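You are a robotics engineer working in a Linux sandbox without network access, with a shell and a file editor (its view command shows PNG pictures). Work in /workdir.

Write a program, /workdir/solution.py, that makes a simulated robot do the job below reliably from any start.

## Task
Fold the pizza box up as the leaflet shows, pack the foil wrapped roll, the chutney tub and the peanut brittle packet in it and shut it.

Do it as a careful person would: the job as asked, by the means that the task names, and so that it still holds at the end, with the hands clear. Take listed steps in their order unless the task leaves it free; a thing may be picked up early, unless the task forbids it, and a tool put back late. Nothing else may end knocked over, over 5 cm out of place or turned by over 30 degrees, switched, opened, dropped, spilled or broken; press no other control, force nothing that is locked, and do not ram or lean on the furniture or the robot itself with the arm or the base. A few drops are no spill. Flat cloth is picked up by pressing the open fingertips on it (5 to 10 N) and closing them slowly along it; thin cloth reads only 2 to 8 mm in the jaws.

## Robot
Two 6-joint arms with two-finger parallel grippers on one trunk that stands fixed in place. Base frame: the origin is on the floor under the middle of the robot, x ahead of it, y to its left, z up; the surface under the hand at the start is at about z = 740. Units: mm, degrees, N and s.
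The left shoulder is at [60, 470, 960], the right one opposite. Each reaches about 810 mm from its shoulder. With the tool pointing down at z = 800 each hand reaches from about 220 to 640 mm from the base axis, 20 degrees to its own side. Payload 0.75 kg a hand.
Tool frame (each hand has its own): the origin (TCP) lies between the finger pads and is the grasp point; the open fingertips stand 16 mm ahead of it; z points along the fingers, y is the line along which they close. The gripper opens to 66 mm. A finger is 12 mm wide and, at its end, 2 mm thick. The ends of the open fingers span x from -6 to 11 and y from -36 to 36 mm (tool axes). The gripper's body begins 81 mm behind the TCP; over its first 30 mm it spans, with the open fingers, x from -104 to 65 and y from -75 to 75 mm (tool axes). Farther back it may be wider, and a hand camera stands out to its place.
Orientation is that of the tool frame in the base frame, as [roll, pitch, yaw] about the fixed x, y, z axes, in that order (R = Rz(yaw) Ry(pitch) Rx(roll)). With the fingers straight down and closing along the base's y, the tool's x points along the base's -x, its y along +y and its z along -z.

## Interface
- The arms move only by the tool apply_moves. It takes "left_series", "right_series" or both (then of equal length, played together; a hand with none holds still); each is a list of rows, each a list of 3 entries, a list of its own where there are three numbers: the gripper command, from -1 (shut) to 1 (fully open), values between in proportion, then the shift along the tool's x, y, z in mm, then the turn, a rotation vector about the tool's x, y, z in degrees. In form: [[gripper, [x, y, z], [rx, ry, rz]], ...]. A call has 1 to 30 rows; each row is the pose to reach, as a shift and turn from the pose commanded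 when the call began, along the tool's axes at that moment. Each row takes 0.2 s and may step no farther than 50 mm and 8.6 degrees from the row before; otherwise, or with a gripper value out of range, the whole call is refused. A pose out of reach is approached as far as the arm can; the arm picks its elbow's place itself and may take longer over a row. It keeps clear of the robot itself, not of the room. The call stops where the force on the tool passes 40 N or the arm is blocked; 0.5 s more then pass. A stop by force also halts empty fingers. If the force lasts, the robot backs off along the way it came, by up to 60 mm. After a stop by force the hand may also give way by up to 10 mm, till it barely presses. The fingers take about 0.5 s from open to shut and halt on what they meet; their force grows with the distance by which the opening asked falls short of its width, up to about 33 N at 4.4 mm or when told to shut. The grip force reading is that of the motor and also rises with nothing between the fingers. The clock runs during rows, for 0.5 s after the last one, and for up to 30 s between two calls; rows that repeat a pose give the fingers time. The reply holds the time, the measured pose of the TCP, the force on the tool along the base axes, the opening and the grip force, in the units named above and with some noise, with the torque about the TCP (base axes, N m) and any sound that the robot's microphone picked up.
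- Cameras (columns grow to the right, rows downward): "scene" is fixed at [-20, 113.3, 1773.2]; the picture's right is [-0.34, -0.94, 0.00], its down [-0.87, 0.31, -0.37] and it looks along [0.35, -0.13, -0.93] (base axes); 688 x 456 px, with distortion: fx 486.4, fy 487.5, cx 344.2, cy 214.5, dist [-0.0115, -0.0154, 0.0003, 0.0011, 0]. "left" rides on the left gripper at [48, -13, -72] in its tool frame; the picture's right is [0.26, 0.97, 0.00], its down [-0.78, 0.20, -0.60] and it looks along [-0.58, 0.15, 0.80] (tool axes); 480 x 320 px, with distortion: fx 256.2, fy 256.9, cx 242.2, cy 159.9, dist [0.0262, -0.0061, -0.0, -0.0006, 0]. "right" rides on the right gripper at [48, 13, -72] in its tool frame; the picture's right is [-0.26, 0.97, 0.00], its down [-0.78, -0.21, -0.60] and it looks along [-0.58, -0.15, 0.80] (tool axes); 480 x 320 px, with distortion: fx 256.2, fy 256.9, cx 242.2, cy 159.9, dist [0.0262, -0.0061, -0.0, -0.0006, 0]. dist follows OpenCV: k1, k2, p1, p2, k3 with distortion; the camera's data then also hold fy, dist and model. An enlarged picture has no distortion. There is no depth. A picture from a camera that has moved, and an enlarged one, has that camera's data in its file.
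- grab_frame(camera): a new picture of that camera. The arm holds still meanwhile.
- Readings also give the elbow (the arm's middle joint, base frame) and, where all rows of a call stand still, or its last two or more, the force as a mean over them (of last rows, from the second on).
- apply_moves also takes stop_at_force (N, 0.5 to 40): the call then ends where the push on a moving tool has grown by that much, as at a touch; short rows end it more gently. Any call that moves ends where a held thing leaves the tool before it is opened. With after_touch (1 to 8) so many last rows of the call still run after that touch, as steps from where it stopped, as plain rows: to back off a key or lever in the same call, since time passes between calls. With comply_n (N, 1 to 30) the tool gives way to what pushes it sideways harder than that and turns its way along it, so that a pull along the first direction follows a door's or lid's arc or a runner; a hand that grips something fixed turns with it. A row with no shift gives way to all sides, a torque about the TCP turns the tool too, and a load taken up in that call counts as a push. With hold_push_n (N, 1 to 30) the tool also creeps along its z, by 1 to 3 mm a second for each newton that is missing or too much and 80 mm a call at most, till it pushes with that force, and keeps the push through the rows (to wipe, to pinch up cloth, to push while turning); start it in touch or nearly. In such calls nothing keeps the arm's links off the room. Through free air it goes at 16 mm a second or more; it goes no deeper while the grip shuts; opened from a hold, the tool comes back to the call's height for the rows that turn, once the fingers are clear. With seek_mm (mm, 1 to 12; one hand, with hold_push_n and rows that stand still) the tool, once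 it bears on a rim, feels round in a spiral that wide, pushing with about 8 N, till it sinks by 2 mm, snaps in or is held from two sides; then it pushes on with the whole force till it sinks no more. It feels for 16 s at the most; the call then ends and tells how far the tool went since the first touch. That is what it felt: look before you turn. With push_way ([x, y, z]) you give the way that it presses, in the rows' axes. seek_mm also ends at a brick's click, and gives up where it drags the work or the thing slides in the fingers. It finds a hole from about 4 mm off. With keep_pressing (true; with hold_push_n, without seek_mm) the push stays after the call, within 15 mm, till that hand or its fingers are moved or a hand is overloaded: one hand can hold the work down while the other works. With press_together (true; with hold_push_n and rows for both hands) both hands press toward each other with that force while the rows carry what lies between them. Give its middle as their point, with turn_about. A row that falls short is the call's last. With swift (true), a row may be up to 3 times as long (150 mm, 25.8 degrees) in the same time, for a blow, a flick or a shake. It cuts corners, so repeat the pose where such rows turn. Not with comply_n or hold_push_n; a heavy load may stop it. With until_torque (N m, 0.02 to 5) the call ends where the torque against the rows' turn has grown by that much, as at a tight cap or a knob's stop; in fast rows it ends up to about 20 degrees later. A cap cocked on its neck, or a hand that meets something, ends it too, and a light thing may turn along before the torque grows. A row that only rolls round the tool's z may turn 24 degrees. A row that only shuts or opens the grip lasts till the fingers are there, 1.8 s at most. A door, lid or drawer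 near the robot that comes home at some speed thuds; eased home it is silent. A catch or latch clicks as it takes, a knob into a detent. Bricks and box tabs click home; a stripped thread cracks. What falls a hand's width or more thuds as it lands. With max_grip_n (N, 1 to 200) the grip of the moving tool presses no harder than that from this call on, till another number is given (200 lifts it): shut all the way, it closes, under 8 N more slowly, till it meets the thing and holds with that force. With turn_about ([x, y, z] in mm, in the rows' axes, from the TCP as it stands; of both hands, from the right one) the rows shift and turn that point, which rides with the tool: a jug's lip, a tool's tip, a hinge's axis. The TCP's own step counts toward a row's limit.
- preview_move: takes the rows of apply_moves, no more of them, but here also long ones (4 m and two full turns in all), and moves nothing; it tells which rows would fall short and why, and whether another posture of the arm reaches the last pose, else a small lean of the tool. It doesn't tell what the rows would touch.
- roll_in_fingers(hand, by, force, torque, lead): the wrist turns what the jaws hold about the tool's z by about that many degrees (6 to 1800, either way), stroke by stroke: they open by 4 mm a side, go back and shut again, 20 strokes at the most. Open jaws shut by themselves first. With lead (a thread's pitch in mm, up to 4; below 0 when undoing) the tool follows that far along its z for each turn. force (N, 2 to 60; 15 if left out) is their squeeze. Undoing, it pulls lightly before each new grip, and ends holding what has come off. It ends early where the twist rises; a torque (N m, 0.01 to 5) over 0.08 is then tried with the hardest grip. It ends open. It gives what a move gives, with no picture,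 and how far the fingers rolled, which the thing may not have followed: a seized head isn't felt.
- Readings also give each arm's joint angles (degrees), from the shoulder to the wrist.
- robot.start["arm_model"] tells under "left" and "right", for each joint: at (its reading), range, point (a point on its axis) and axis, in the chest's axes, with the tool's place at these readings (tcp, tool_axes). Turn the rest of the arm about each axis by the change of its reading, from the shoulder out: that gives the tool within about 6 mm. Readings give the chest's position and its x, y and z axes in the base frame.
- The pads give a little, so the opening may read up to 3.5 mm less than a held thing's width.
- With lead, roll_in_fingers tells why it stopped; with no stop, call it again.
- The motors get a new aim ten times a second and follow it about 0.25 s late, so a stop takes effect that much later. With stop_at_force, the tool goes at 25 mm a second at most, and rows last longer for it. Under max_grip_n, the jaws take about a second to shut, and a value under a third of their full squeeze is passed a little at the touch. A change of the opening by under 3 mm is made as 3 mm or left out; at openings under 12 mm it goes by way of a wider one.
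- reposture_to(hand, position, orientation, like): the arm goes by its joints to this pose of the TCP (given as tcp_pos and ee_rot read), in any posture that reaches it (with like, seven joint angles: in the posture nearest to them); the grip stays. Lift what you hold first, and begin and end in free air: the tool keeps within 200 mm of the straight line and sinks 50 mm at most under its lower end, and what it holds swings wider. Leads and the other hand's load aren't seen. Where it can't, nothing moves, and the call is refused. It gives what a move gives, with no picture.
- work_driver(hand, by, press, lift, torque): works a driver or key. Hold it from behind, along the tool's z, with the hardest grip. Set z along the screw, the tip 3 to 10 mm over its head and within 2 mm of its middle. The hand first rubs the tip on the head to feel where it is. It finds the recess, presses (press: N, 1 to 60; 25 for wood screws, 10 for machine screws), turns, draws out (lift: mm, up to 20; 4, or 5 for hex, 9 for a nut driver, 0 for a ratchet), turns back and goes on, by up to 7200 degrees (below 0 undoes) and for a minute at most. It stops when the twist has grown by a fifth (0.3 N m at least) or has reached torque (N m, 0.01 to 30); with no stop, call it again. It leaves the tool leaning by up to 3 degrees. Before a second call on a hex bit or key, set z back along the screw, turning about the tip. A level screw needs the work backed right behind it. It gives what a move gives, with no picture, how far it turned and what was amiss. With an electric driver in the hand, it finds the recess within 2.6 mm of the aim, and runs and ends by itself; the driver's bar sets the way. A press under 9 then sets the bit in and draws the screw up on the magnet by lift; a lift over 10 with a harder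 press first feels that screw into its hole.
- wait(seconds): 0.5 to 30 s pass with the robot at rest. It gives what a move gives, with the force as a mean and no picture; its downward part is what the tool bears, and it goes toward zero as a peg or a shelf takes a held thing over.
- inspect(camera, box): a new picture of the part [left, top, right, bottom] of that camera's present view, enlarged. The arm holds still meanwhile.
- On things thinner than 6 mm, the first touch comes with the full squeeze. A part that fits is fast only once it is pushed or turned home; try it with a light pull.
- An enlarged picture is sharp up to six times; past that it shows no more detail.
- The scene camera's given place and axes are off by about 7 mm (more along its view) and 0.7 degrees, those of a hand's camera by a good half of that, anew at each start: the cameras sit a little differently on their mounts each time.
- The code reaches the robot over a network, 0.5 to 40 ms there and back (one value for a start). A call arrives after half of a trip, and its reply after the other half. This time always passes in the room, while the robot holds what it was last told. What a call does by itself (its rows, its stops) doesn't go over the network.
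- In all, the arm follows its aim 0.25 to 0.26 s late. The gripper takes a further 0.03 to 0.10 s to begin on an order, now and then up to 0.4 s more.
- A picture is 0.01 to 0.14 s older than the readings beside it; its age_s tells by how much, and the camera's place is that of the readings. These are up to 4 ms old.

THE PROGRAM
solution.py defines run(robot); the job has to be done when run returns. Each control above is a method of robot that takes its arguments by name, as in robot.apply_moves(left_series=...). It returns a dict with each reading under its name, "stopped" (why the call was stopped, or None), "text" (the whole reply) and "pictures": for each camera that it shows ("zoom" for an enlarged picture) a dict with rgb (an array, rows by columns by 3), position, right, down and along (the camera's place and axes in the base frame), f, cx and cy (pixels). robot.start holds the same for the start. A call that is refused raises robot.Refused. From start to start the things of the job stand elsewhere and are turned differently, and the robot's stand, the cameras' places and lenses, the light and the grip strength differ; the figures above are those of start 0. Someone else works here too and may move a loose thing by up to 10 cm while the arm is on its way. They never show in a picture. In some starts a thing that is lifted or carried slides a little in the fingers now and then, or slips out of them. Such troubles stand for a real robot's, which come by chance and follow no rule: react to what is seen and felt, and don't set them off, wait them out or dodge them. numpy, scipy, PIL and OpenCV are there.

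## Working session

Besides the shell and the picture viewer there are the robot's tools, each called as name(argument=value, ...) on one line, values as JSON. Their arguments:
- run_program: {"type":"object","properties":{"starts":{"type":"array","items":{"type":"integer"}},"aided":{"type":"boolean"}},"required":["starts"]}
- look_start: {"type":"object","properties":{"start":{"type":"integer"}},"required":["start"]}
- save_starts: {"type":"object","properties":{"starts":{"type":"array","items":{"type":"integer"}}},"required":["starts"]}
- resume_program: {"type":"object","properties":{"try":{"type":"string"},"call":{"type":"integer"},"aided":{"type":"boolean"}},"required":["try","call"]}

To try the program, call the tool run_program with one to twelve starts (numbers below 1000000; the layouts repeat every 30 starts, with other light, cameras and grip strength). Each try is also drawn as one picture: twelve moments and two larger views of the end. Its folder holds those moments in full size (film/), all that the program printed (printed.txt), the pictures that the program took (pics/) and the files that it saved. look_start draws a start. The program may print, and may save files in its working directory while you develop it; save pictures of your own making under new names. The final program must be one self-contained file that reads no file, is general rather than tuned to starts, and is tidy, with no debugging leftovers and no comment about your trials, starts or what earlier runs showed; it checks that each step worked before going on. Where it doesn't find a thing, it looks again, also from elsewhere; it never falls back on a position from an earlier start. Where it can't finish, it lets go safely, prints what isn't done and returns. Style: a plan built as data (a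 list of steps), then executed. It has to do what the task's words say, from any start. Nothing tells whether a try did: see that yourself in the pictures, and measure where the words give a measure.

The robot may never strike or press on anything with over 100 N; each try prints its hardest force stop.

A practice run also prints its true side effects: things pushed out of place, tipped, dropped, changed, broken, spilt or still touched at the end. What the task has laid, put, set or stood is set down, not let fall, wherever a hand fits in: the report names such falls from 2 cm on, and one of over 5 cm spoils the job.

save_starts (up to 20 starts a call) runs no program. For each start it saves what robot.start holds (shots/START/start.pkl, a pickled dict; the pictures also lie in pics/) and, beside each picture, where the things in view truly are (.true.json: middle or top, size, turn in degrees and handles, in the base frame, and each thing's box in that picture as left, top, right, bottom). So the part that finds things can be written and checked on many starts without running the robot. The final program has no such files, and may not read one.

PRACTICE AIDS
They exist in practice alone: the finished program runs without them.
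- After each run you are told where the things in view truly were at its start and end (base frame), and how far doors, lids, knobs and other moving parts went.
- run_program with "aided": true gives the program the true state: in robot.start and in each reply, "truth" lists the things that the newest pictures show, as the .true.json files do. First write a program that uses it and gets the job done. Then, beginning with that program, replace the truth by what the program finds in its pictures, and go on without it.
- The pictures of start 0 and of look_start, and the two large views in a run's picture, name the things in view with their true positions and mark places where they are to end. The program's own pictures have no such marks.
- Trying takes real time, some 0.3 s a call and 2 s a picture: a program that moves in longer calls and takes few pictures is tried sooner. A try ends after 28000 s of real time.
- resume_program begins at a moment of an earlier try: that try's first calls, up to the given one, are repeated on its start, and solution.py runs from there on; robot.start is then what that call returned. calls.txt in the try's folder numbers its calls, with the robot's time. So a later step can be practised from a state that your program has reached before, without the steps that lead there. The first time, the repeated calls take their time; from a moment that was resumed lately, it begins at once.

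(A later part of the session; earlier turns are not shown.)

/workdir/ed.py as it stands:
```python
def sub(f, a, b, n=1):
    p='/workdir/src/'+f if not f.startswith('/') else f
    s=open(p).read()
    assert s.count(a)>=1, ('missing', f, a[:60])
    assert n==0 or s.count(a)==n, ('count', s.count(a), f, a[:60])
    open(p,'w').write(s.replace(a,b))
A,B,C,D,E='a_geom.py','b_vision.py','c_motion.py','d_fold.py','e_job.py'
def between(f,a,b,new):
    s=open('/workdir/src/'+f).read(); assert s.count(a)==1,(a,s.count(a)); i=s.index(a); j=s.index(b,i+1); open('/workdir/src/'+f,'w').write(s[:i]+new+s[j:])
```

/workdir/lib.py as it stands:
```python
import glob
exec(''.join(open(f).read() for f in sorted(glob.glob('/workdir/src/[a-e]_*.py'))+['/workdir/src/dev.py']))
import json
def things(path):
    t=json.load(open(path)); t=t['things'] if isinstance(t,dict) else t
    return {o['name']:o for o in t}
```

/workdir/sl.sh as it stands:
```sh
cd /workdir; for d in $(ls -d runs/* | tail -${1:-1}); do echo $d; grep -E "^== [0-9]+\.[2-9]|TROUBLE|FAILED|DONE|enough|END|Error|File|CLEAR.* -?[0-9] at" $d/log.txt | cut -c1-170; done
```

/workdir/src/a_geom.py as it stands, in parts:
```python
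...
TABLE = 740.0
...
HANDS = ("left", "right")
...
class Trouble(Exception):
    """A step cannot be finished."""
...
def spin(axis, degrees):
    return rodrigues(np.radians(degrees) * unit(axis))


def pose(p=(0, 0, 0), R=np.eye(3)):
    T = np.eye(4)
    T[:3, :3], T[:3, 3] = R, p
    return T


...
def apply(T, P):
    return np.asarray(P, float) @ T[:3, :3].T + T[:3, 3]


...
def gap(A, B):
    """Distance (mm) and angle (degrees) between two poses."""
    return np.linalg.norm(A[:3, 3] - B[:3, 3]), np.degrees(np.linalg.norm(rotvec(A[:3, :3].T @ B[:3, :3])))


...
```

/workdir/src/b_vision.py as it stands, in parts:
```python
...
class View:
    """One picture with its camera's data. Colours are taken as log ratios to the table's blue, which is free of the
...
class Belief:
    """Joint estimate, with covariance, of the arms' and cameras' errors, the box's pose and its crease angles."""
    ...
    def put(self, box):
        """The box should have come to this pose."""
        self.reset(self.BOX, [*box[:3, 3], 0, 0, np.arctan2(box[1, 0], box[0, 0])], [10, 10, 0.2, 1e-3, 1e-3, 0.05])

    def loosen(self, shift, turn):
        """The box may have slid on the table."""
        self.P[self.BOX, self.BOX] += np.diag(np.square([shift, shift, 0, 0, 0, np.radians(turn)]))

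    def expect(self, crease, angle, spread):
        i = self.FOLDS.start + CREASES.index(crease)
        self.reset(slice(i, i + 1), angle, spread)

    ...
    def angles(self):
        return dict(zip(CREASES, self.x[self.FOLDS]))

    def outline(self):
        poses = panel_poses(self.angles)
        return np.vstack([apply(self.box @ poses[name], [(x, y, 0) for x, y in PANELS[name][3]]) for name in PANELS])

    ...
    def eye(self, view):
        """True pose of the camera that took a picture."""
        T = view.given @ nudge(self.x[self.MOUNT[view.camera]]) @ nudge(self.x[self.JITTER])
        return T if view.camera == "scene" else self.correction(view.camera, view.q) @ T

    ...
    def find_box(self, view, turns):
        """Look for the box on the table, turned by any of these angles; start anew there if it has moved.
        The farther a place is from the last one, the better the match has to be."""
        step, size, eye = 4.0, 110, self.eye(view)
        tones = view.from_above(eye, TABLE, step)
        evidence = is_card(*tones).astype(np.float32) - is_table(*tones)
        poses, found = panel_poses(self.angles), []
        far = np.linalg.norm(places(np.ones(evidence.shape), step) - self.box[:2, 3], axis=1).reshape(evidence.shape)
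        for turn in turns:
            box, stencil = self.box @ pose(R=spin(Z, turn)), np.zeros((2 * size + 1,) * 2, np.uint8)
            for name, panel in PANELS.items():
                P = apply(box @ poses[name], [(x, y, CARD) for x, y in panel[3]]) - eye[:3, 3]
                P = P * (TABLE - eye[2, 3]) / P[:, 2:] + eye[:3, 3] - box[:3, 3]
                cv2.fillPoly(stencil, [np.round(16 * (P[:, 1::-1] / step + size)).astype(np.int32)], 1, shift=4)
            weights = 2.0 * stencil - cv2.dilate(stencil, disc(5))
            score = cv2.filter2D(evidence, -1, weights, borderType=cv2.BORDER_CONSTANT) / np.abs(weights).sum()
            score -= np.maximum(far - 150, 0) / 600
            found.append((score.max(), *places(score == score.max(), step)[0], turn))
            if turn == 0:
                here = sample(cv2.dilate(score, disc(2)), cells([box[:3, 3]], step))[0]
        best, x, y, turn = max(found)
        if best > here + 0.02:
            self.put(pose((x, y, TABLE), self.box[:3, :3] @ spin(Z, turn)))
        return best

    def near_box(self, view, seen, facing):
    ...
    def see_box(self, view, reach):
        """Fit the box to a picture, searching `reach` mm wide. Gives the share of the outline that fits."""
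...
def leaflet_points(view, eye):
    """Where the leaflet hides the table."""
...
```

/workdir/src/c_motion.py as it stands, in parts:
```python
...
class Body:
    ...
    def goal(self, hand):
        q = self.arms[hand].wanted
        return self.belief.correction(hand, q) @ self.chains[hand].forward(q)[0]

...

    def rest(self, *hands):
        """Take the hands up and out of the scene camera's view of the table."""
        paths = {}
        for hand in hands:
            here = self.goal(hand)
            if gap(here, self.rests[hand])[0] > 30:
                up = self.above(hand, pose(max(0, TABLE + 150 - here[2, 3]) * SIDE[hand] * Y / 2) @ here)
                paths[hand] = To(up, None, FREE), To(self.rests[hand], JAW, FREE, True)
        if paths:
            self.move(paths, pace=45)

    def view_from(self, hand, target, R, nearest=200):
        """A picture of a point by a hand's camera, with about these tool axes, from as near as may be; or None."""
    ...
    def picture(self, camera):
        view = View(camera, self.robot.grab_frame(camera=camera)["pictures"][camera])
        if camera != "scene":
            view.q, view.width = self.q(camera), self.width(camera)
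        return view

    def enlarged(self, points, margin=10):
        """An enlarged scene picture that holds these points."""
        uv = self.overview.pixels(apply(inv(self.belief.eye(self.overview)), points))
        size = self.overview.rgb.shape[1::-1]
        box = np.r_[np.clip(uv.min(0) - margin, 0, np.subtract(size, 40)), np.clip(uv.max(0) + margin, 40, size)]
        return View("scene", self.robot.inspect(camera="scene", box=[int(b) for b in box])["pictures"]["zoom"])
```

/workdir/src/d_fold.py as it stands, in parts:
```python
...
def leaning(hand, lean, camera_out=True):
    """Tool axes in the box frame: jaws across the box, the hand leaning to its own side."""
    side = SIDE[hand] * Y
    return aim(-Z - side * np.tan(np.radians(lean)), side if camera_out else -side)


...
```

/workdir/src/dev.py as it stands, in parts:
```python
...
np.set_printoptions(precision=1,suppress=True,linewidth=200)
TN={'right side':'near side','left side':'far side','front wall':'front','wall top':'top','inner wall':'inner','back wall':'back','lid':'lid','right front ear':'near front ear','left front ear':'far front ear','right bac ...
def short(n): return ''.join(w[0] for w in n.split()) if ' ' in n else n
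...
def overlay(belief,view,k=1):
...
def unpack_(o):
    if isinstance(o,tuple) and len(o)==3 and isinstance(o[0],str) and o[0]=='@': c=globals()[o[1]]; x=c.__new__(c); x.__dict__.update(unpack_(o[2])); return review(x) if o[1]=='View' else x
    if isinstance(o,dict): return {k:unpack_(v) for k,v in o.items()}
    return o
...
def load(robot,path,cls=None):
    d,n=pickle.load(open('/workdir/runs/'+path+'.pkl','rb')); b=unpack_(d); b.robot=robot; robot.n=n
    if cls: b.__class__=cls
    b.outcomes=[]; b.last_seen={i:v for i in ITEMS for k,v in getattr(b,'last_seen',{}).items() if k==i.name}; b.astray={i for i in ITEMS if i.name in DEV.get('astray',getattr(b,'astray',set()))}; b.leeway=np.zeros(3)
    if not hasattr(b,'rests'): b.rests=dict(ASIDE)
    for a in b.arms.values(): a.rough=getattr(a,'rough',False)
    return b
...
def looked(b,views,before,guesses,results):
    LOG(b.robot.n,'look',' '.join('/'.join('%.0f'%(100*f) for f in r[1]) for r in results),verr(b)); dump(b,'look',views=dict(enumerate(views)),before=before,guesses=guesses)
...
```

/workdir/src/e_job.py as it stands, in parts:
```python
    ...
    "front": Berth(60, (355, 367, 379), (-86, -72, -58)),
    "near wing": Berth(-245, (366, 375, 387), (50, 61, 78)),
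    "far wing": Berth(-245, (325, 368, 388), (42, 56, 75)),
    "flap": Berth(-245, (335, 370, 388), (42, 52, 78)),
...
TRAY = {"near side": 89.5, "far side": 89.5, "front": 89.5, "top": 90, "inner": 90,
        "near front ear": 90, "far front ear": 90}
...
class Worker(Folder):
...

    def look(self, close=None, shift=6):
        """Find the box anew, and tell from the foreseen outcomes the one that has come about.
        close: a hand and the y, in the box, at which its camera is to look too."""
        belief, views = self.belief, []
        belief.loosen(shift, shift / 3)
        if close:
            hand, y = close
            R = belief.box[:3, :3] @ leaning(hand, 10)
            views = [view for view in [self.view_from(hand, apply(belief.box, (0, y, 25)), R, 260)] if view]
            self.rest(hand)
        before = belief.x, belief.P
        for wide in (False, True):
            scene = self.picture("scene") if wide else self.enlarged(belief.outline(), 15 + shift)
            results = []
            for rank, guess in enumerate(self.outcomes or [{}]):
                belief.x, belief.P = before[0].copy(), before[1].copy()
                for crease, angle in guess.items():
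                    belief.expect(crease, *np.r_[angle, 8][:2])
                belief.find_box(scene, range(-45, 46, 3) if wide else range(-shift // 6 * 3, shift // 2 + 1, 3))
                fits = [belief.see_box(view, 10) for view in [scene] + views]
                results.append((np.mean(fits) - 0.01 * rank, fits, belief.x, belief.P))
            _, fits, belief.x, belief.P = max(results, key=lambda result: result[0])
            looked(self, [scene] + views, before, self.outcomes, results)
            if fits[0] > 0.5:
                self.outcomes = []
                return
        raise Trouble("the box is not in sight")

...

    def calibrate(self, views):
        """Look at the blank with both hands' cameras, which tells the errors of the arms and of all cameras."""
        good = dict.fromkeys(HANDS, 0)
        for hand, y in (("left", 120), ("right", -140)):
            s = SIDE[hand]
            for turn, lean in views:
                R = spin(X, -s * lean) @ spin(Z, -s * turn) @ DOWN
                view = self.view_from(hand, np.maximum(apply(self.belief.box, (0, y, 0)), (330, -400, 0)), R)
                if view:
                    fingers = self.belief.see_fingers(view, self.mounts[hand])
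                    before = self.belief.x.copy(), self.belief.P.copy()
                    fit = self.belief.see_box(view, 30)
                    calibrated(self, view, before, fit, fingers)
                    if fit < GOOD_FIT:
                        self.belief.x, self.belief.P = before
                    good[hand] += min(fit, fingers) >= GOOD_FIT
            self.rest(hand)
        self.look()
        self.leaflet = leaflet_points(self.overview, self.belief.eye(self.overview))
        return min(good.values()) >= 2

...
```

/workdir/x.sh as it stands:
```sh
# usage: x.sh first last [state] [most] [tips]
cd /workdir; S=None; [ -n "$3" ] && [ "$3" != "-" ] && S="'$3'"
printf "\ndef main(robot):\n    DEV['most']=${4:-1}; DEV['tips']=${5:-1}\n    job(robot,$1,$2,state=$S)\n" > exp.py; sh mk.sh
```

View /workdir/tmp/v.png

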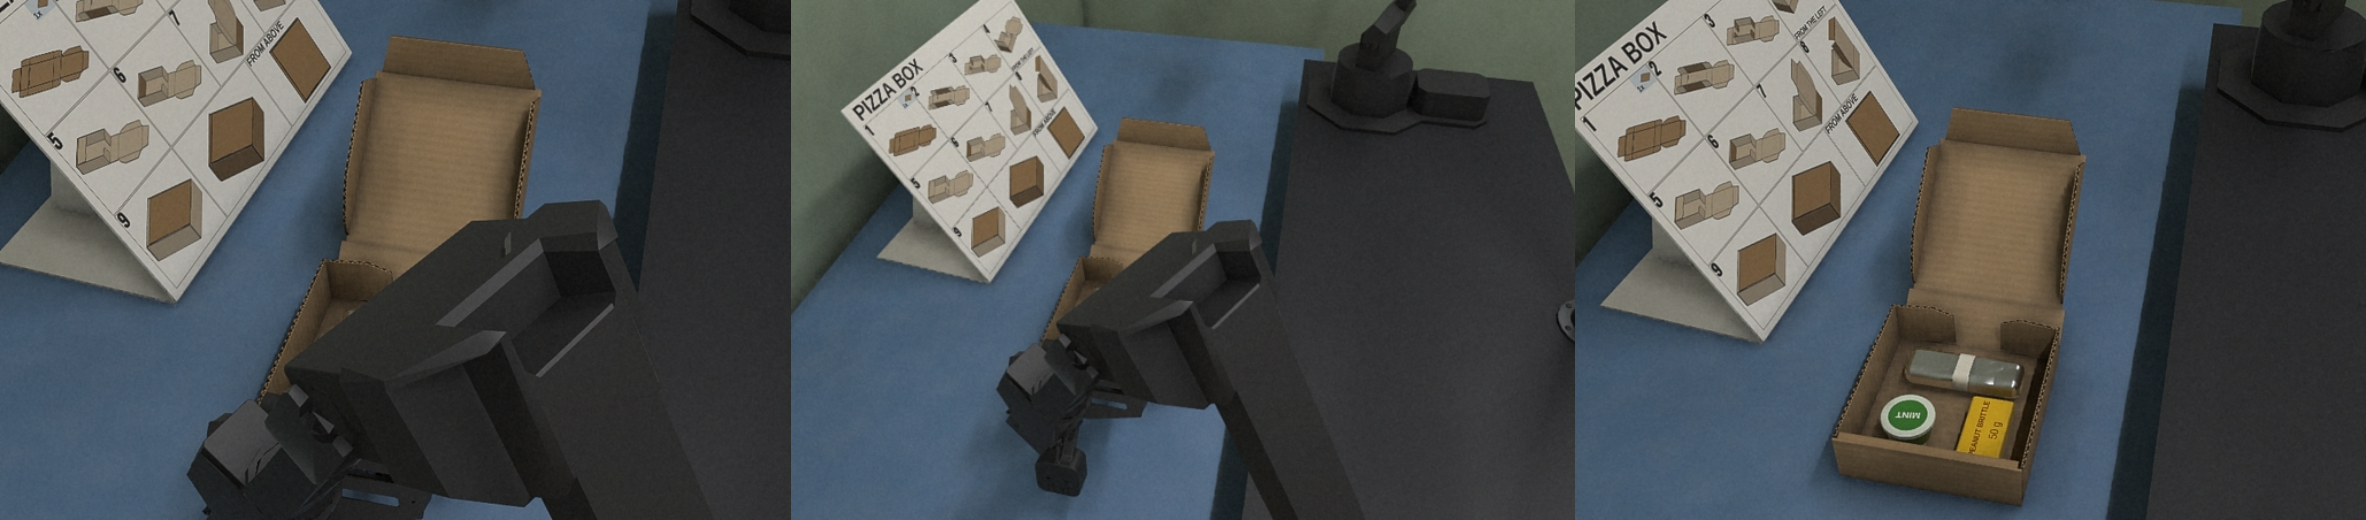

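```bash
cd /workdir; sed -n '/^class Belief/,/def near_box/p' src/b_vision.py | grep -vE '^\s*$' | sed -n '1,75p;150,200p'; cat > tmp/t146.py <<'EOF'
import sys; sys.path.insert(0,'/workdir')
from lib import *
def pic(f):
    j=json.load(open(f+'.json')); j['rgb']=cv2.imread(f+'.png')[...,::-1].copy(); return View('scene',j)
d=unpack_(pickle.load(open('runs/119_start131/look%s.pkl'%sorted(int(f.split('look')[1][:-4]) for f in glob.glob('runs/119_start131/look*.pkl'))[0],'rb')))
b=Belief(d['chains']); b.put(pose((364,48,TABLE)))
A=dict(TRAY,back=37,lid=2,flap=56,**{'near wing':65,'far wing':65,'near back ear':84,'far back ear':84})
for k,v in A.items(): b.expect(k,v,3)
D='runs/122_start146/pics/'
for f in ('953_zoom','953_zoom'):
    v=pic(D+f); b.loosen(6,2); print(b.find_box(v,range(-3,4,3)),b.see_box(v,20),b.x[b.BOX][:3],{short(k):round(a) for k,a in b.angles.items()})
x0,P0=b.x.copy(),b.P.copy()
v=pic(D+'962_zoom'); b.loosen(3,1); print('find',b.find_box(v,range(-3,4,3)),b.x[b.BOX][:3]); print(b.see_box(v,10),b.x[b.BOX][:3]); im=overlay(b,v)
b.x,b.P=x0.copy(),P0.copy(); v=pic(D+'962_zoom'); b.loosen(3,1); print('nofind',b.see_box(v,10),b.x[b.BOX][:3]); im2=overlay(b,v)
for p in v.outline[0]: cv2.circle(im2,tuple(np.round(p+v.K[:2,2]).astype(int).tolist()),1,(0,0,255),-1)
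cv2.imwrite('tmp/v.png',np.hstack([im,im2]))
EOF
python3 tmp/t146.py
```

```text
class Belief:
    """Joint estimate, with covariance, of the arms' and cameras' errors, the box's pose and its crease angles."""
    JOINTS = {"left": slice(0, 6), "right": slice(6, 12)}
    FOOT = {"left": slice(12, 18), "right": slice(18, 24)}
    MOUNT = {"left": slice(24, 30), "right": slice(30, 36), "scene": slice(36, 42)}
    BOX = slice(42, 48)
    FOLDS = slice(48, 48 + len(CREASES))
    JITTER = slice(FOLDS.stop, FOLDS.stop + 6)
    def __init__(self, chains):
        self.chains = chains
        self.x = np.zeros(self.JITTER.stop)
        joints, foot = [1.0, 1.0, 1.2, 2.5, 2.5, 2.5], [1.5] * 3 + [0.003] * 3
        mount, scene = [3, 3, 6] + [0.005] * 3, [6, 6, 12] + [0.012] * 3
        spread = joints * 2 + foot * 2 + mount * 2 + scene + [1] * 6 + [0.1] * len(CREASES) + [1] * 6
        self.P = np.diag(np.square(spread))
    def reset(self, part, value, spread):
        """Forget what is known about a part of the state and start it anew."""
        self.x[part] = value
        self.P[part, :] = 0
        self.P[:, part] = 0
        self.P[part, part] = np.diag(np.square(np.broadcast_to(spread, self.x[part].shape)))
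    def put(self, box):
        """The box should have come to this pose."""
        self.reset(self.BOX, [*box[:3, 3], 0, 0, np.arctan2(box[1, 0], box[0, 0])], [10, 10, 0.2, 1e-3, 1e-3, 0.05])
    def loosen(self, shift, turn):
        """The box may have slid on the table."""
        self.P[self.BOX, self.BOX] += np.diag(np.square([shift, shift, 0, 0, 0, np.radians(turn)]))
    def expect(self, crease, angle, spread):
        i = self.FOLDS.start + CREASES.index(crease)
        self.reset(slice(i, i + 1), angle, spread)
    @property
    def box(self):
        b = self.x[self.BOX]
        return pose(b[:3], rodrigues([b[3], b[4], 0]) @ rodrigues(b[5] * Z))
    @property
    def angles(self):
        return dict(zip(CREASES, self.x[self.FOLDS]))
    def outline(self):
        poses = panel_poses(self.angles)
        return np.vstack([apply(self.box @ poses[name], [(x, y, 0) for x, y in PANELS[name][3]]) for name in PANELS])
    def foot(self, hand):
        shoulder = pose(self.chains[hand].points[1])
        return shoulder @ nudge(self.x[self.FOOT[hand]]) @ inv(shoulder)
    def correction(self, hand, q):
        """Turns a pose as read at joint readings q into the true one."""
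        chain = self.chains[hand]
        return self.foot(hand) @ chain.forward(q + self.x[self.JOINTS[hand]])[0] @ inv(chain.forward(q)[0])
    def joints_for(self, hand, goal, q):
        """Joint readings near q at which the tool truly stands at the goal, or None."""
        offsets = self.x[self.JOINTS[hand]]
        true = self.chains[hand].solve(inv(self.foot(hand)) @ goal, q + offsets)
        return None if true is None else true - offsets
    def eye(self, view):
        """True pose of the camera that took a picture."""
        T = view.given @ nudge(self.x[self.MOUNT[view.camera]]) @ nudge(self.x[self.JITTER])
        return T if view.camera == "scene" else self.correction(view.camera, view.q) @ T
    def eye_slopes(self, view):
        """Shift and turn of the camera, in its own axes, for each entry of the state."""
        G = np.zeros((6, len(self.x)))
        G[:, self.MOUNT[view.camera]] = G[:, self.JITTER] = np.eye(6)
        if view.camera != "scene":
            T = self.eye(view)
            _, points, axes = self.chains[view.camera].forward(view.q)
            back = np.kron(np.eye(2), T[:3, :3].T)
            G[:, self.JOINTS[view.camera]] = back @ np.radians(np.c_[np.cross(axes, T[:3, 3] - points), axes]).T
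            lever = np.cross(np.eye(3), T[:3, 3] - points[1]).T
            G[:, self.FOOT[view.camera]] = back @ np.block([[np.eye(3), lever], [np.zeros((3, 3)), np.eye(3)]])
        return G
    def refine(self, measure, radii, offset=0.0):
        """Robust Gauss-Newton update, begun at an offset; measure(radius) gives misses (px), their slopes and noise."""
        x0, prior, H = self.x.copy(), inv(self.P), None
        self.x = x0 + offset
        for radius in radii:
            miss, J, noise = measure(radius)
            if len(miss) < 12:
0.7758140660936933 0.7348367029548989 [368.3  44.1 740. ] {'front': 90, 'top': 90, 'inner': 90, 'back': 37, 'lid': 2, 'flap': 58, 'fs': 89, 'ffe': 90, 'fbe': 84, 'fw': 65, 'ns': 90, 'nfe': 90, 'nbe': 84, 'nw': 65}
0.7882409754919715 0.7418351477449455 [368.4  43.8 740. ] {'front': 90, 'top': 90, 'inner': 90, 'back': 37, 'lid': 2, 'flap': 58, 'fs': 89, 'ffe': 90, 'fbe': 84, 'fw': 66, 'ns': 90, 'nfe': 90, 'nbe': 84, 'nw': 65}
find 0.5621752265861027 [372. -36. 740.]
0.15963060686015831 [371.1 -33.7 740. ]
nofind 0.6187335092348285 [368.3  43.3 740. ]
```

View /workdir/tmp/v.png

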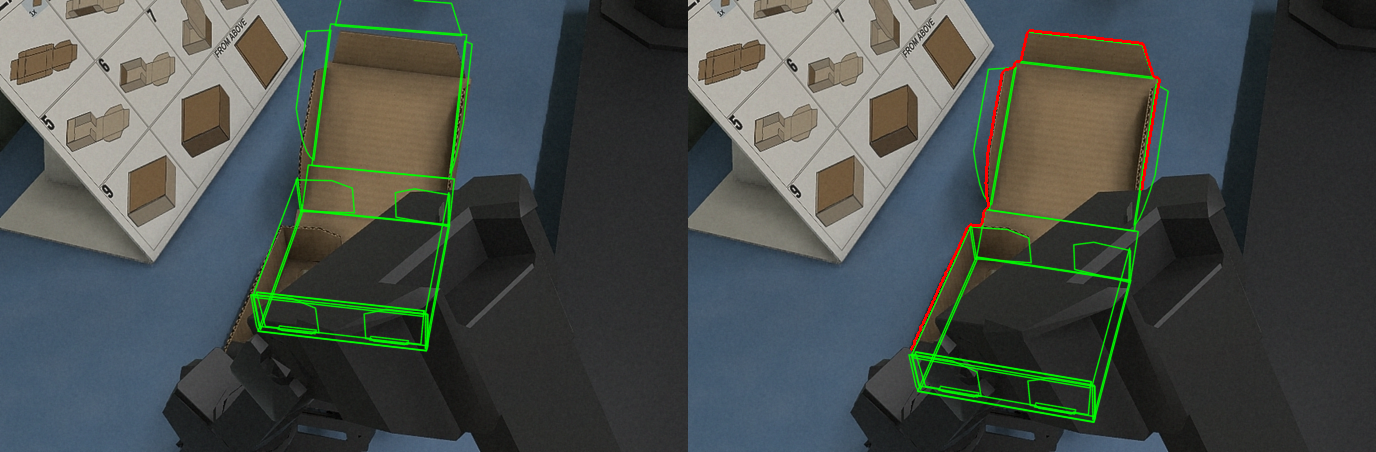

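```bash
cd /workdir; grep -n "def find_box" -A6 src/b_vision.py; PYTHONPATH=. python3 - <<'EOF'
from ed import *
sub(B,'''        if best > here + 0.02:
            self.put(pose((x, y, TABLE), self.box[:3, :3] @ spin(Z, turn)))
        return best
''','''        return best, [pose((x, y, TABLE), self.box[:3, :3] @ spin(Z, turn))] if best > here + 0.02 else []
''')
between(E,'''    def look(self, close=None, shift=6):''','''    def calibrate(self, views):''','''    def suppose(self, state, outcome, box=None):
        """Go back to an earlier belief, with the creases as in an outcome and the box perhaps elsewhere."""
        self.belief.x, self.belief.P = map(np.copy, state)
        for crease, angle in outcome.items():
            self.belief.expect(crease, *np.r_[angle, 8][:2])
        if box is not None:
            self.belief.put(box)

    def look(self, close=None, shift=6):
        """Find the box anew, and tell from the foreseen outcomes the one that has come about. If an arm that holds
        the box hides it, the likeliest is assumed until the next look.
        close: a hand and the y, in the box, at which its camera is to look too."""
        belief, views, outcomes = self.belief, [], self.outcomes or [{}]
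        belief.loosen(shift, shift / 3)
        if close:
            hand, y = close
            R = belief.box[:3, :3] @ leaning(hand, 10)
            views = [view for view in [self.view_from(hand, apply(belief.box, (0, y, 25)), R, 260)] if view]
            self.rest(hand)
        before, held = (belief.x, belief.P), not all(map(self.is_resting, HANDS))
        for wide in [False] if held else [False, True]:
            scene = self.picture("scene") if wide else self.enlarged(belief.outline(), 15 + shift)
            turns, results = range(-45, 46, 3) if wide else range(-shift // 6 * 3, shift // 2 + 1, 3), []
            for rank, outcome in enumerate(outcomes):
                self.suppose(before, outcome)
                for box in [None] + belief.find_box(scene, turns)[1]:
                    self.suppose(before, outcome, box)
                    fits = [belief.see_box(view, 10) for view in [scene] + views]
                    results.append((np.mean(fits) - 0.01 * rank, fits, belief.x, belief.P))
            _, fits, belief.x, belief.P = max(results, key=lambda result: result[0])
            looked(self, [scene] + views, before, self.outcomes, results)
            if fits[0] > 0.5:
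                self.outcomes = []
                return
        self.suppose(before, outcomes[0])
        if not held:
            raise Trouble("the box is not in sight")

    def find_blank(self):
        self.rest(*HANDS)
        self.overview = self.picture("scene")
        self.belief.put(pose((370, -100, TABLE)))
        likeness, elsewhere = self.belief.find_box(self.overview, range(-180, 180, 3))
        if likeness < 0.45:
            return False
        for box in elsewhere:
            self.belief.put(box)
        self.leaflet = leaflet_points(self.overview, self.belief.eye(self.overview))
        self.look(shift=12)
        return True

''')
sub(C,'''    def rest(self, *hands):''','''    def is_resting(self, hand):
        return gap(self.goal(hand), self.rests[hand])[0] <= 30

    def rest(self, *hands):''')
sub(C,'''            here = self.goal(hand)
            if gap(here, self.rests[hand])[0] > 30:
''','''            if not self.is_resting(hand):
                here = self.goal(hand)
''')
EOF
grep -n "def look" -A40 src/e_job.py | tail -22; grep -n "def calibrate" src/e_job.py; grep -n "self.look(" src/*.py | wc -l
```

```text
332:    def find_box(self, view, turns):
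333-        """Look for the box on the table, turned by any of these angles; start anew there if it has moved.
334-        The farther a place is from the last one, the better the match has to be."""
335-        step, size, eye = 4.0, 110, self.eye(view)
336-        tones = view.from_above(eye, TABLE, step)
337-        evidence = is_card(*tones).astype(np.float32) - is_table(*tones)
338-        poses, found = panel_poses(self.angles), []
239-            eye = self.belief.eye(view)
240-            seen = spot(item, view, eye, roughly=True, near=where)
241-            spotted(self, item, view, where, seen)
242-            if seen is not None:
243-                slope = (seen - eye)[:2, 3] / (eye[2, 3] - TABLE - item.level)
244-                lines.append(np.c_[np.eye(2), slope, seen[:2, 3]])
245-        if len(lines) < 2:
246-            return where
247-        lines = np.vstack(lines)
248-        x, y, rise = np.linalg.lstsq(lines[:, :3], lines[:, 3], rcond=None)[0]
249-        note('perch', round(x), round(y), round(rise))
250-        return pose((x, y, TABLE + rise - 5), where[:3, :3]) if rise > 15 else where
251-
252-    def route(self, start, way):
253-        """Poses for an item on its way: low, but over the box's walls where it comes near them."""
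254-        end = pose((start - way.target)[2, 3] * Z) @ way.target
255-        stops = [blend(start, end, share) for share in np.linspace(0, 1, 9)]
256-        near = [self.locked and gap(stop, self.belief.box)[0] < 185 for stop in stops]
257-        heights = [8 if way.sliding else 68 if any(near[max(0, i - 1):i + 2]) else 32 for i in range(len(stops))]
258-        return [pose(height * Z) @ stop for height, stop in zip(heights, stops)] + [pose(12 * Z) @ way.target]
259-
260-    def carry(self, item, way):
133:    def calibrate(self, views):
23
```

```bash
cd /workdir; PYTHONPATH=. python3 - <<'EOF'
from ed import *
sub(B,'''        """Look for the box on the table, turned by any of these angles; start anew there if it has moved.
        The farther a place is from the last one, the better the match has to be."""''','''        """Look for the box on the table, turned by any of these angles. Gives the best likeness and, in a list, its
        pose if that is a new one. The farther a place is from the last one, the better the likeness has to be."""''')
EOF
sh x.sh 0 26 - 9 1
```

```text
(no output)
```

run_program(starts=[146,138,144,149], aided=true)

```text
start 146: the program ran to its end; ended at 2030 s after 893 calls; force stops 2, the hardest at 40 N; side effects: none; picture: runs/123_start146/film.png
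truly, at the start (base frame, mm): pizza box middle [329.0, -214.0, 741.0], turned -160.0 degrees; foil wrapped roll middle [396.0, 201.0, 752.0], turned -18.0 degrees; pizza box inside top [329.0, -215.0, 743.0], turned -160.0 degrees; chutney tub middle [408.0, 110.0, 752.0], turned 10.0 degrees; peanut brittle packet middle [278.0, 49.0, 749.0], turned -115.0 degrees; pizza box front wall middle [290.0, -109.0, 741.0], turned to -0.0 degrees (shut 90.0, open 0.0); pizza box wall top middle [280.0, -81.0, 741.0], turned to -0.0 degrees (shut 90.0, open 0.0); pizza box inner wall middle [270.0, -55.0, 741.0], turned to -0.0 degrees (shut 90.0, open 0.0); pizza box left front ear middle [390.0, -71.0, 741.0], turned to -0.0 degrees (shut 90.0, open 0.0); pizza box left side middle [429.0, -177.0, 741.0], turned to -0.0 degrees (shut 90.0, open 0.0); pizza box right front ear middle [189.0, -146.0, 741.0], turned to -0.0 degrees (shut 90.0, open 0.0); pizza box right side middle [228.0, -251.0, 741.0], turned to -0.0 degrees (shut 90.0, open 0.0); pizza box back wall middle [368.0, -319.0, 741.0], turned to -0.0 degrees (shut 90.0, open 0.0); pizza box left back ear middle [468.0, -281.0, 741.0], turned to 0.0 degrees (shut 90.0, open 0.0); pizza box right back ear middle [267.0, -356.0, 741.0], turned to 0.0 degrees (shut 90.0, open 0.0); leaflet middle [658.0, -225.0, 873.0], turned -95.0 degrees
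truly, at the end (base frame, mm): pizza box middle [366.0, 46.0, 741.0], turned -180.0 degrees
truly, parts that move: pizza box front wall turns from 90 (shut) to 0 (open) degrees: -0 at the start, -0.2 to 90.6 on the way, 89.5 at the end; pizza box wall top turns from 90 (shut) to 0 (open) degrees: -0 at the start, -0.4 to 89.6 on the way, 89.6 at the end; pizza box inner wall turns from 90 (shut) to 0 (open) degrees: -0 at the start, -0 to 139.2 on the way, 90.9 at the end; pizza box left front ear turns from 90 (shut) to 0 (open) degrees: -0 at the start, -11.8 to 142.5 on the way, 89.6 at the end; pizza box left side turns from 90 (shut) to 0 (open) degrees: -0 at the start, -0 to 140.3 on the way, 89.3 at the end; pizza box right front ear turns from 90 (shut) to 0 (open) degrees: -0 at the start, -12.4 to 143.9 on the way, 89.6 at the end; pizza box right side turns from 90 (shut) to 0 (open) degrees: -0 at the start, -0 to 140.6 on the way, 89.3 at the end; pizza box back wall turns from 90 (shut) to 0 (open) degrees: -0 at the start, -1.1 to 90.5 on the way, 88 at the end

start 138: the program ran to its end; ended at 2157 s after 1001 calls; force stops 0; side effects: none; picture: runs/123_start138/film.png
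truly, at the start (base frame, mm): pizza box middle [249.0, -238.0, 741.0], turned 170.0 degrees; foil wrapped roll middle [535.0, 38.0, 752.0], turned 145.0 degrees; pizza box inside top [249.0, -240.0, 743.0], turned 170.0 degrees; chutney tub middle [449.0, -65.0, 752.0], turned -12.0 degrees; peanut brittle packet middle [262.0, 76.0, 749.0], turned -91.0 degrees; pizza box left back ear middle [335.0, -367.0, 741.0], turned to 0.0 degrees (shut 90.0, open 0.0); pizza box left side middle [355.0, -257.0, 741.0], turned to -0.0 degrees (shut 90.0, open 0.0); pizza box back wall middle [229.0, -349.0, 741.0], turned to -0.0 degrees (shut 90.0, open 0.0); pizza box left lid wing middle [305.0, -474.0, 741.0], turned to 0.0 degrees (shut 90.0, open 0.0); pizza box left front ear middle [374.0, -146.0, 741.0], turned to -0.0 degrees (shut 90.0, open 0.0); pizza box lid middle [211.0, -454.0, 741.0], turned to 0.0 degrees (shut 90.0, open 0.0); pizza box front wall middle [269.0, -128.0, 741.0], turned to -0.0 degrees (shut 90.0, open 0.0); leaflet middle [661.0, -312.0, 873.0], turned -72.0 degrees; pizza box wall top middle [274.0, -99.0, 741.0], turned to -0.0 degrees (shut 90.0, open 0.0); pizza box inner wall middle [279.0, -71.0, 741.0], turned to -0.0 degrees (shut 90.0, open 0.0); pan support middle [427.0, 945.0, 769.0], turned -80.0 degrees
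truly, at the end (base frame, mm): pizza box middle [369.0, 40.0, 741.0], turned -177.0 degrees; pizza box wall top middle [366.0, 123.0, 792.0], turned to 92.7 degrees (shut 90.0, open 0.0)
truly, parts that move: pizza box left back ear turns from 90 (shut) to 0 (open) degrees: 0 at the start, -13.6 to 146.5 on the way, 89.5 at the end; pizza box left side turns from 90 (shut) to 0 (open) degrees: -0 at the start, -0 to 141.2 on the way, 89.6 at the end; pizza box back wall turns from 90 (shut) to 0 (open) degrees: -0 at the start, -1.1 to 90.5 on the way, 87.6 at the end; pizza box left lid wing turns from 90 (shut) to 0 (open) degrees: 0 at the start, 0 to 153.1 on the way, 89.3 at the end; pizza box left front ear turns from 90 (shut) to 0 (open) degrees: -0 at the start, -13.6 to 143.4 on the way, 89.6 at the end; pizza box lid turns from 90 (shut) to 0 (open) degrees: 0 at the start, -1 to 93.5 on the way, 93.4 at the end; pizza box front wall turns from 90 (shut) to 0 (open) degrees: -0 at the start, -0.2 to 90.7 on the way, 89.5 at the end; pizza box wall top turns from 90 (shut) to 0 (open) degrees: -0 at the start, -1.5 to 92.7 on the way, 92.7 at the end

start 144: the program ran to its end; ended at 2186 s after 984 calls; force stops 0; side effects: none; picture: runs/123_start144/film.png
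truly, at the start (base frame, mm): pizza box middle [281.0, -78.0, 741.0], turned 151.0 degrees; foil wrapped roll middle [471.0, 251.0, 752.0], turned -129.0 degrees; pizza box inside top [280.0, -80.0, 743.0], turned 151.0 degrees; chutney tub middle [356.0, 195.0, 752.0], turned 119.0 degrees; peanut brittle packet middle [355.0, 297.0, 749.0], turned -48.0 degrees; pizza box inner wall middle [362.0, 70.0, 741.0], turned to -0.0 degrees (shut 90.0, open 0.0); pizza box wall top middle [348.0, 45.0, 741.0], turned to -0.0 degrees (shut 90.0, open 0.0); pizza box right front ear middle [241.0, 72.0, 741.0], turned to -0.0 degrees (shut 90.0, open 0.0); pizza box front wall middle [334.0, 20.0, 741.0], turned to -0.0 degrees (shut 90.0, open 0.0); pizza box right side middle [187.0, -27.0, 741.0], turned to -0.0 degrees (shut 90.0, open 0.0); pizza box left side middle [375.0, -130.0, 741.0], turned to -0.0 degrees (shut 90.0, open 0.0); pizza box left front ear middle [428.0, -31.0, 741.0], turned to -0.0 degrees (shut 90.0, open 0.0); pizza box back wall middle [227.0, -177.0, 741.0], turned to -0.0 degrees (shut 90.0, open 0.0); pizza box left back ear middle [321.0, -228.0, 741.0], turned to 0.0 degrees (shut 90.0, open 0.0); pizza box lid middle [175.0, -271.0, 741.0], turned to -0.0 degrees (shut 90.0, open 0.0); pizza box left lid wing middle [259.0, -320.0, 741.0], turned to 0.0 degrees (shut 90.0, open 0.0)
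truly, at the end (base frame, mm): pizza box middle [367.0, 45.0, 741.0], turned -180.0 degrees; pizza box wall top middle [366.0, 128.0, 792.0], turned to 90.6 degrees (shut 90.0, open 0.0)
truly, parts that move: pizza box inner wall turns from 90 (shut) to 0 (open) degrees: -0 at the start, -0 to 140.3 on the way, 89.8 at the end; pizza box wall top turns from 90 (shut) to 0 (open) degrees: -0 at the start, -0.8 to 91.6 on the way, 90.6 at the end; pizza box right front ear turns from 90 (shut) to 0 (open) degrees: -0 at the start, -14.3 to 143.3 on the way, 89.6 at the end; pizza box front wall turns from 90 (shut) to 0 (open) degrees: -0 at the start, -0.4 to 90.6 on the way, 89.5 at the end; pizza box right side turns from 90 (shut) to 0 (open) degrees: -0 at the start, -0 to 141.5 on the way, 89.4 at the end; pizza box left side turns from 90 (shut) to 0 (open) degrees: -0 at the start, -0 to 139.5 on the way, 89.4 at the end; pizza box left front ear turns from 90 (shut) to 0 (open) degrees: -0 at the start, -10 to 143.1 on the way, 89.6 at the end; pizza box back wall turns from 90 (shut) to 0 (open) degrees: -0 at the start, -1.2 to 90.5 on the way, 87.6 at the end

start 149: the program ran to its end; ended at 1934 s after 869 calls; force stops 0; side effects: none; picture: runs/123_start149/film.png
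truly, at the start (base frame, mm): pizza box middle [294.0, -30.0, 741.0], turned -149.0 degrees; foil wrapped roll middle [474.0, 162.0, 752.0], turned -54.0 degrees; pizza box inside top [295.0, -31.0, 743.0], turned -149.0 degrees; chutney tub middle [312.0, 227.0, 752.0], turned 164.0 degrees; peanut brittle packet middle [353.0, 382.0, 749.0], turned -144.0 degrees; pizza box right side middle [201.0, -84.0, 741.0], turned to -0.0 degrees (shut 90.0, open 0.0); pizza box front wall middle [237.0, 67.0, 741.0], turned to -0.0 degrees (shut 90.0, open 0.0); pizza box left side middle [386.0, 25.0, 741.0], turned to -0.0 degrees (shut 90.0, open 0.0); pizza box back wall middle [351.0, -127.0, 741.0], turned to -0.0 degrees (shut 90.0, open 0.0); pizza box wall top middle [222.0, 92.0, 741.0], turned to -0.0 degrees (shut 90.0, open 0.0); pizza box left front ear middle [329.0, 121.0, 741.0], turned to -0.0 degrees (shut 90.0, open 0.0); pizza box right back ear middle [259.0, -181.0, 741.0], turned to 0.0 degrees (shut 90.0, open 0.0); pizza box inner wall middle [207.0, 116.0, 741.0], turned to -0.0 degrees (shut 90.0, open 0.0); pizza box left back ear middle [443.0, -72.0, 741.0], turned to 0.0 degrees (shut 90.0, open 0.0); pizza box lid middle [405.0, -219.0, 741.0], turned to 0.0 degrees (shut 90.0, open 0.0); pizza box right lid wing middle [324.0, -271.0, 741.0], turned to 0.0 degrees (shut 90.0, open 0.0)
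truly, at the end (base frame, mm): pizza box middle [364.0, 46.0, 741.0], turned 179.0 degrees; pizza box wall top middle [366.0, 129.0, 792.0], turned to 91.3 degrees (shut 90.0, open 0.0); pizza box front wall middle [366.0, 132.0, 767.0], turned to 89.5 degrees (shut 90.0, open 0.0)
truly, parts that move: pizza box right side turns from 90 (shut) to 0 (open) degrees: -0 at the start, -0 to 140.9 on the way, 89.4 at the end; pizza box front wall turns from 90 (shut) to 0 (open) degrees: -0 at the start, -0.2 to 90.6 on the way, 89.5 at the end; pizza box left side turns from 90 (shut) to 0 (open) degrees: -0 at the start, -0 to 142 on the way, 89.4 at the end; pizza box back wall turns from 90 (shut) to 0 (open) degrees: -0 at the start, -1.2 to 90.5 on the way, 87.5 at the end; pizza box wall top turns from 90 (shut) to 0 (open) degrees: -0 at the start, -0.6 to 94 on the way, 91.3 at the end; pizza box left front ear turns from 90 (shut) to 0 (open) degrees: -0 at the start, -15.7 to 146.3 on the way, 89.6 at the end; pizza box right back ear turns from 90 (shut) to 0 (open) degrees: 0 at the start, -13 to 146.5 on the way, 89.6 at the end; pizza box inner wall turns from 90 (shut) to 0 (open) degrees: -0 at the start, -0 to 140.2 on the way, 89.2 at the end
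```

```bash
cd /workdir; sh sl.sh 4; sed -n '/== 25.1/,$p' runs/123_start146/log.txt | cut -c1-150
```

```text
runs/123_start138
TROUBLE 40 stopped in row 7 (left hand): the held thing left the tool
== 2.2 put the foil wrapped roll out of the way (call 44, 91s)
TROUBLE 827 stopped in row 6 (left hand): the held thing left the tool
== 22.2 pack the foil wrapped roll (call 831, 1846s)
TROUBLE 912 stopped in row 15 (left hand): the held thing left the tool
== 24.2 pack the peanut brittle packet (call 915, 1985s)
DONE call 1001
END sim 2156.7 real 886 cpu 34
runs/123_start144
TROUBLE 116 the box does not slide into place
== 5.2 slide the blank into place (call 117, 280s)
== 18.2 fold the far wing in (call 691, 1552s)
DONE call 984
END sim 2185.9 real 920 cpu 32
runs/123_start146
TROUBLE 102 stopped in row 30 (right hand): the force on the tool passed its limit at 40 N (the readings are from after the stop)
== 5.2 slide the blank into place (call 106, 230s)
TROUBLE 111 stopped in row 15 (right hand): the force on the tool passed its limit at 40 N (the readings are from after the stop)
== 5.3 slide the blank into place (call 115, 253s)
DONE call 893
END sim 2030.4 real 867 cpu 31
runs/123_start149
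TROUBLE 110 the box does not slide into place
== 5.2 slide the blank into place (call 111, 268s)
TROUBLE 787 stopped in row 7 (left hand): the held thing left the tool
== 24.2 pack the peanut brittle packet (call 790, 1766s)
DONE call 869
END sim 1933.5 real 842 cpu 31
== 25.1 shut the lid (call 843, 1913s)
849 rim l -28,76,56 28,76,56 e 0,0,0 w 55.8 0.0 | 
850 look 99 30 371,43,-0 e5,-1,-0 back=40/39
855 pushed r 24,-14,94 -26,-15,94 e -1,2,3 w 50.0 0.1 | back=90 lid=60 fbe=90 
858 look 96 63 62 371,43,-0 e5,-1,-0 back=91/90 lid=60/60 nbe=85/90 fbe=84/90 nw=94/90
860 take l 0,88,98 0,36,104 e 0,1,0 w 52.7 0.5 | lid=67 nbe=90 
864 (72, 120) l 2,69,73 3,43,93 e 3,5,-2 w 32.6 0.4 | 367,44,741 0 t0 back=89 lid=75 flap=108 
865 (76, 117, 26) l 3,71,65 3,45,85 e 3,4,-1 w 32.6 1.0 | lid=78 flap=104 
866 (80, 110, 22) l 3,75,57 3,48,75 e 3,4,-1 w 33.0 0.7 | lid=82 flap=94 
868 press l 0,87,52 0,38,52 e 0,2,-4 w 49.0 0.0 | 366,46,741 0 t0 lid=92 flap=88 
878 look 99/97 76/76 75/76 98/97 371,45,-0 e5,-1,-0 lid=92 flap=88
== 26.1 press the shut box's tabs home (call 878, 1997s)
885 18 l 32,85,54 -31,85,54 e 0,1,0 w 63.9 0.0 | 
886 23 l 32,85,54 -32,84,54 e 0,1,0 w 63.9 0.1 | flap=86 
887 28 l 32,84,54 -31,84,54 e 0,1,0 w 63.9 0.1 | 
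888 33 l 33,84,54 -31,84,54 e 1,1,0 w 63.9 0.1 | top=87 
889 pressed l 33,84,53 -31,84,53 e 1,1,-1 w 63.9 0.1 | top=90 inner=91 
893 look 99 94 76 371,45,0 e5,-1,0 back=89
DONE call 893
END sim 2030.4 real 867 cpu 31
```

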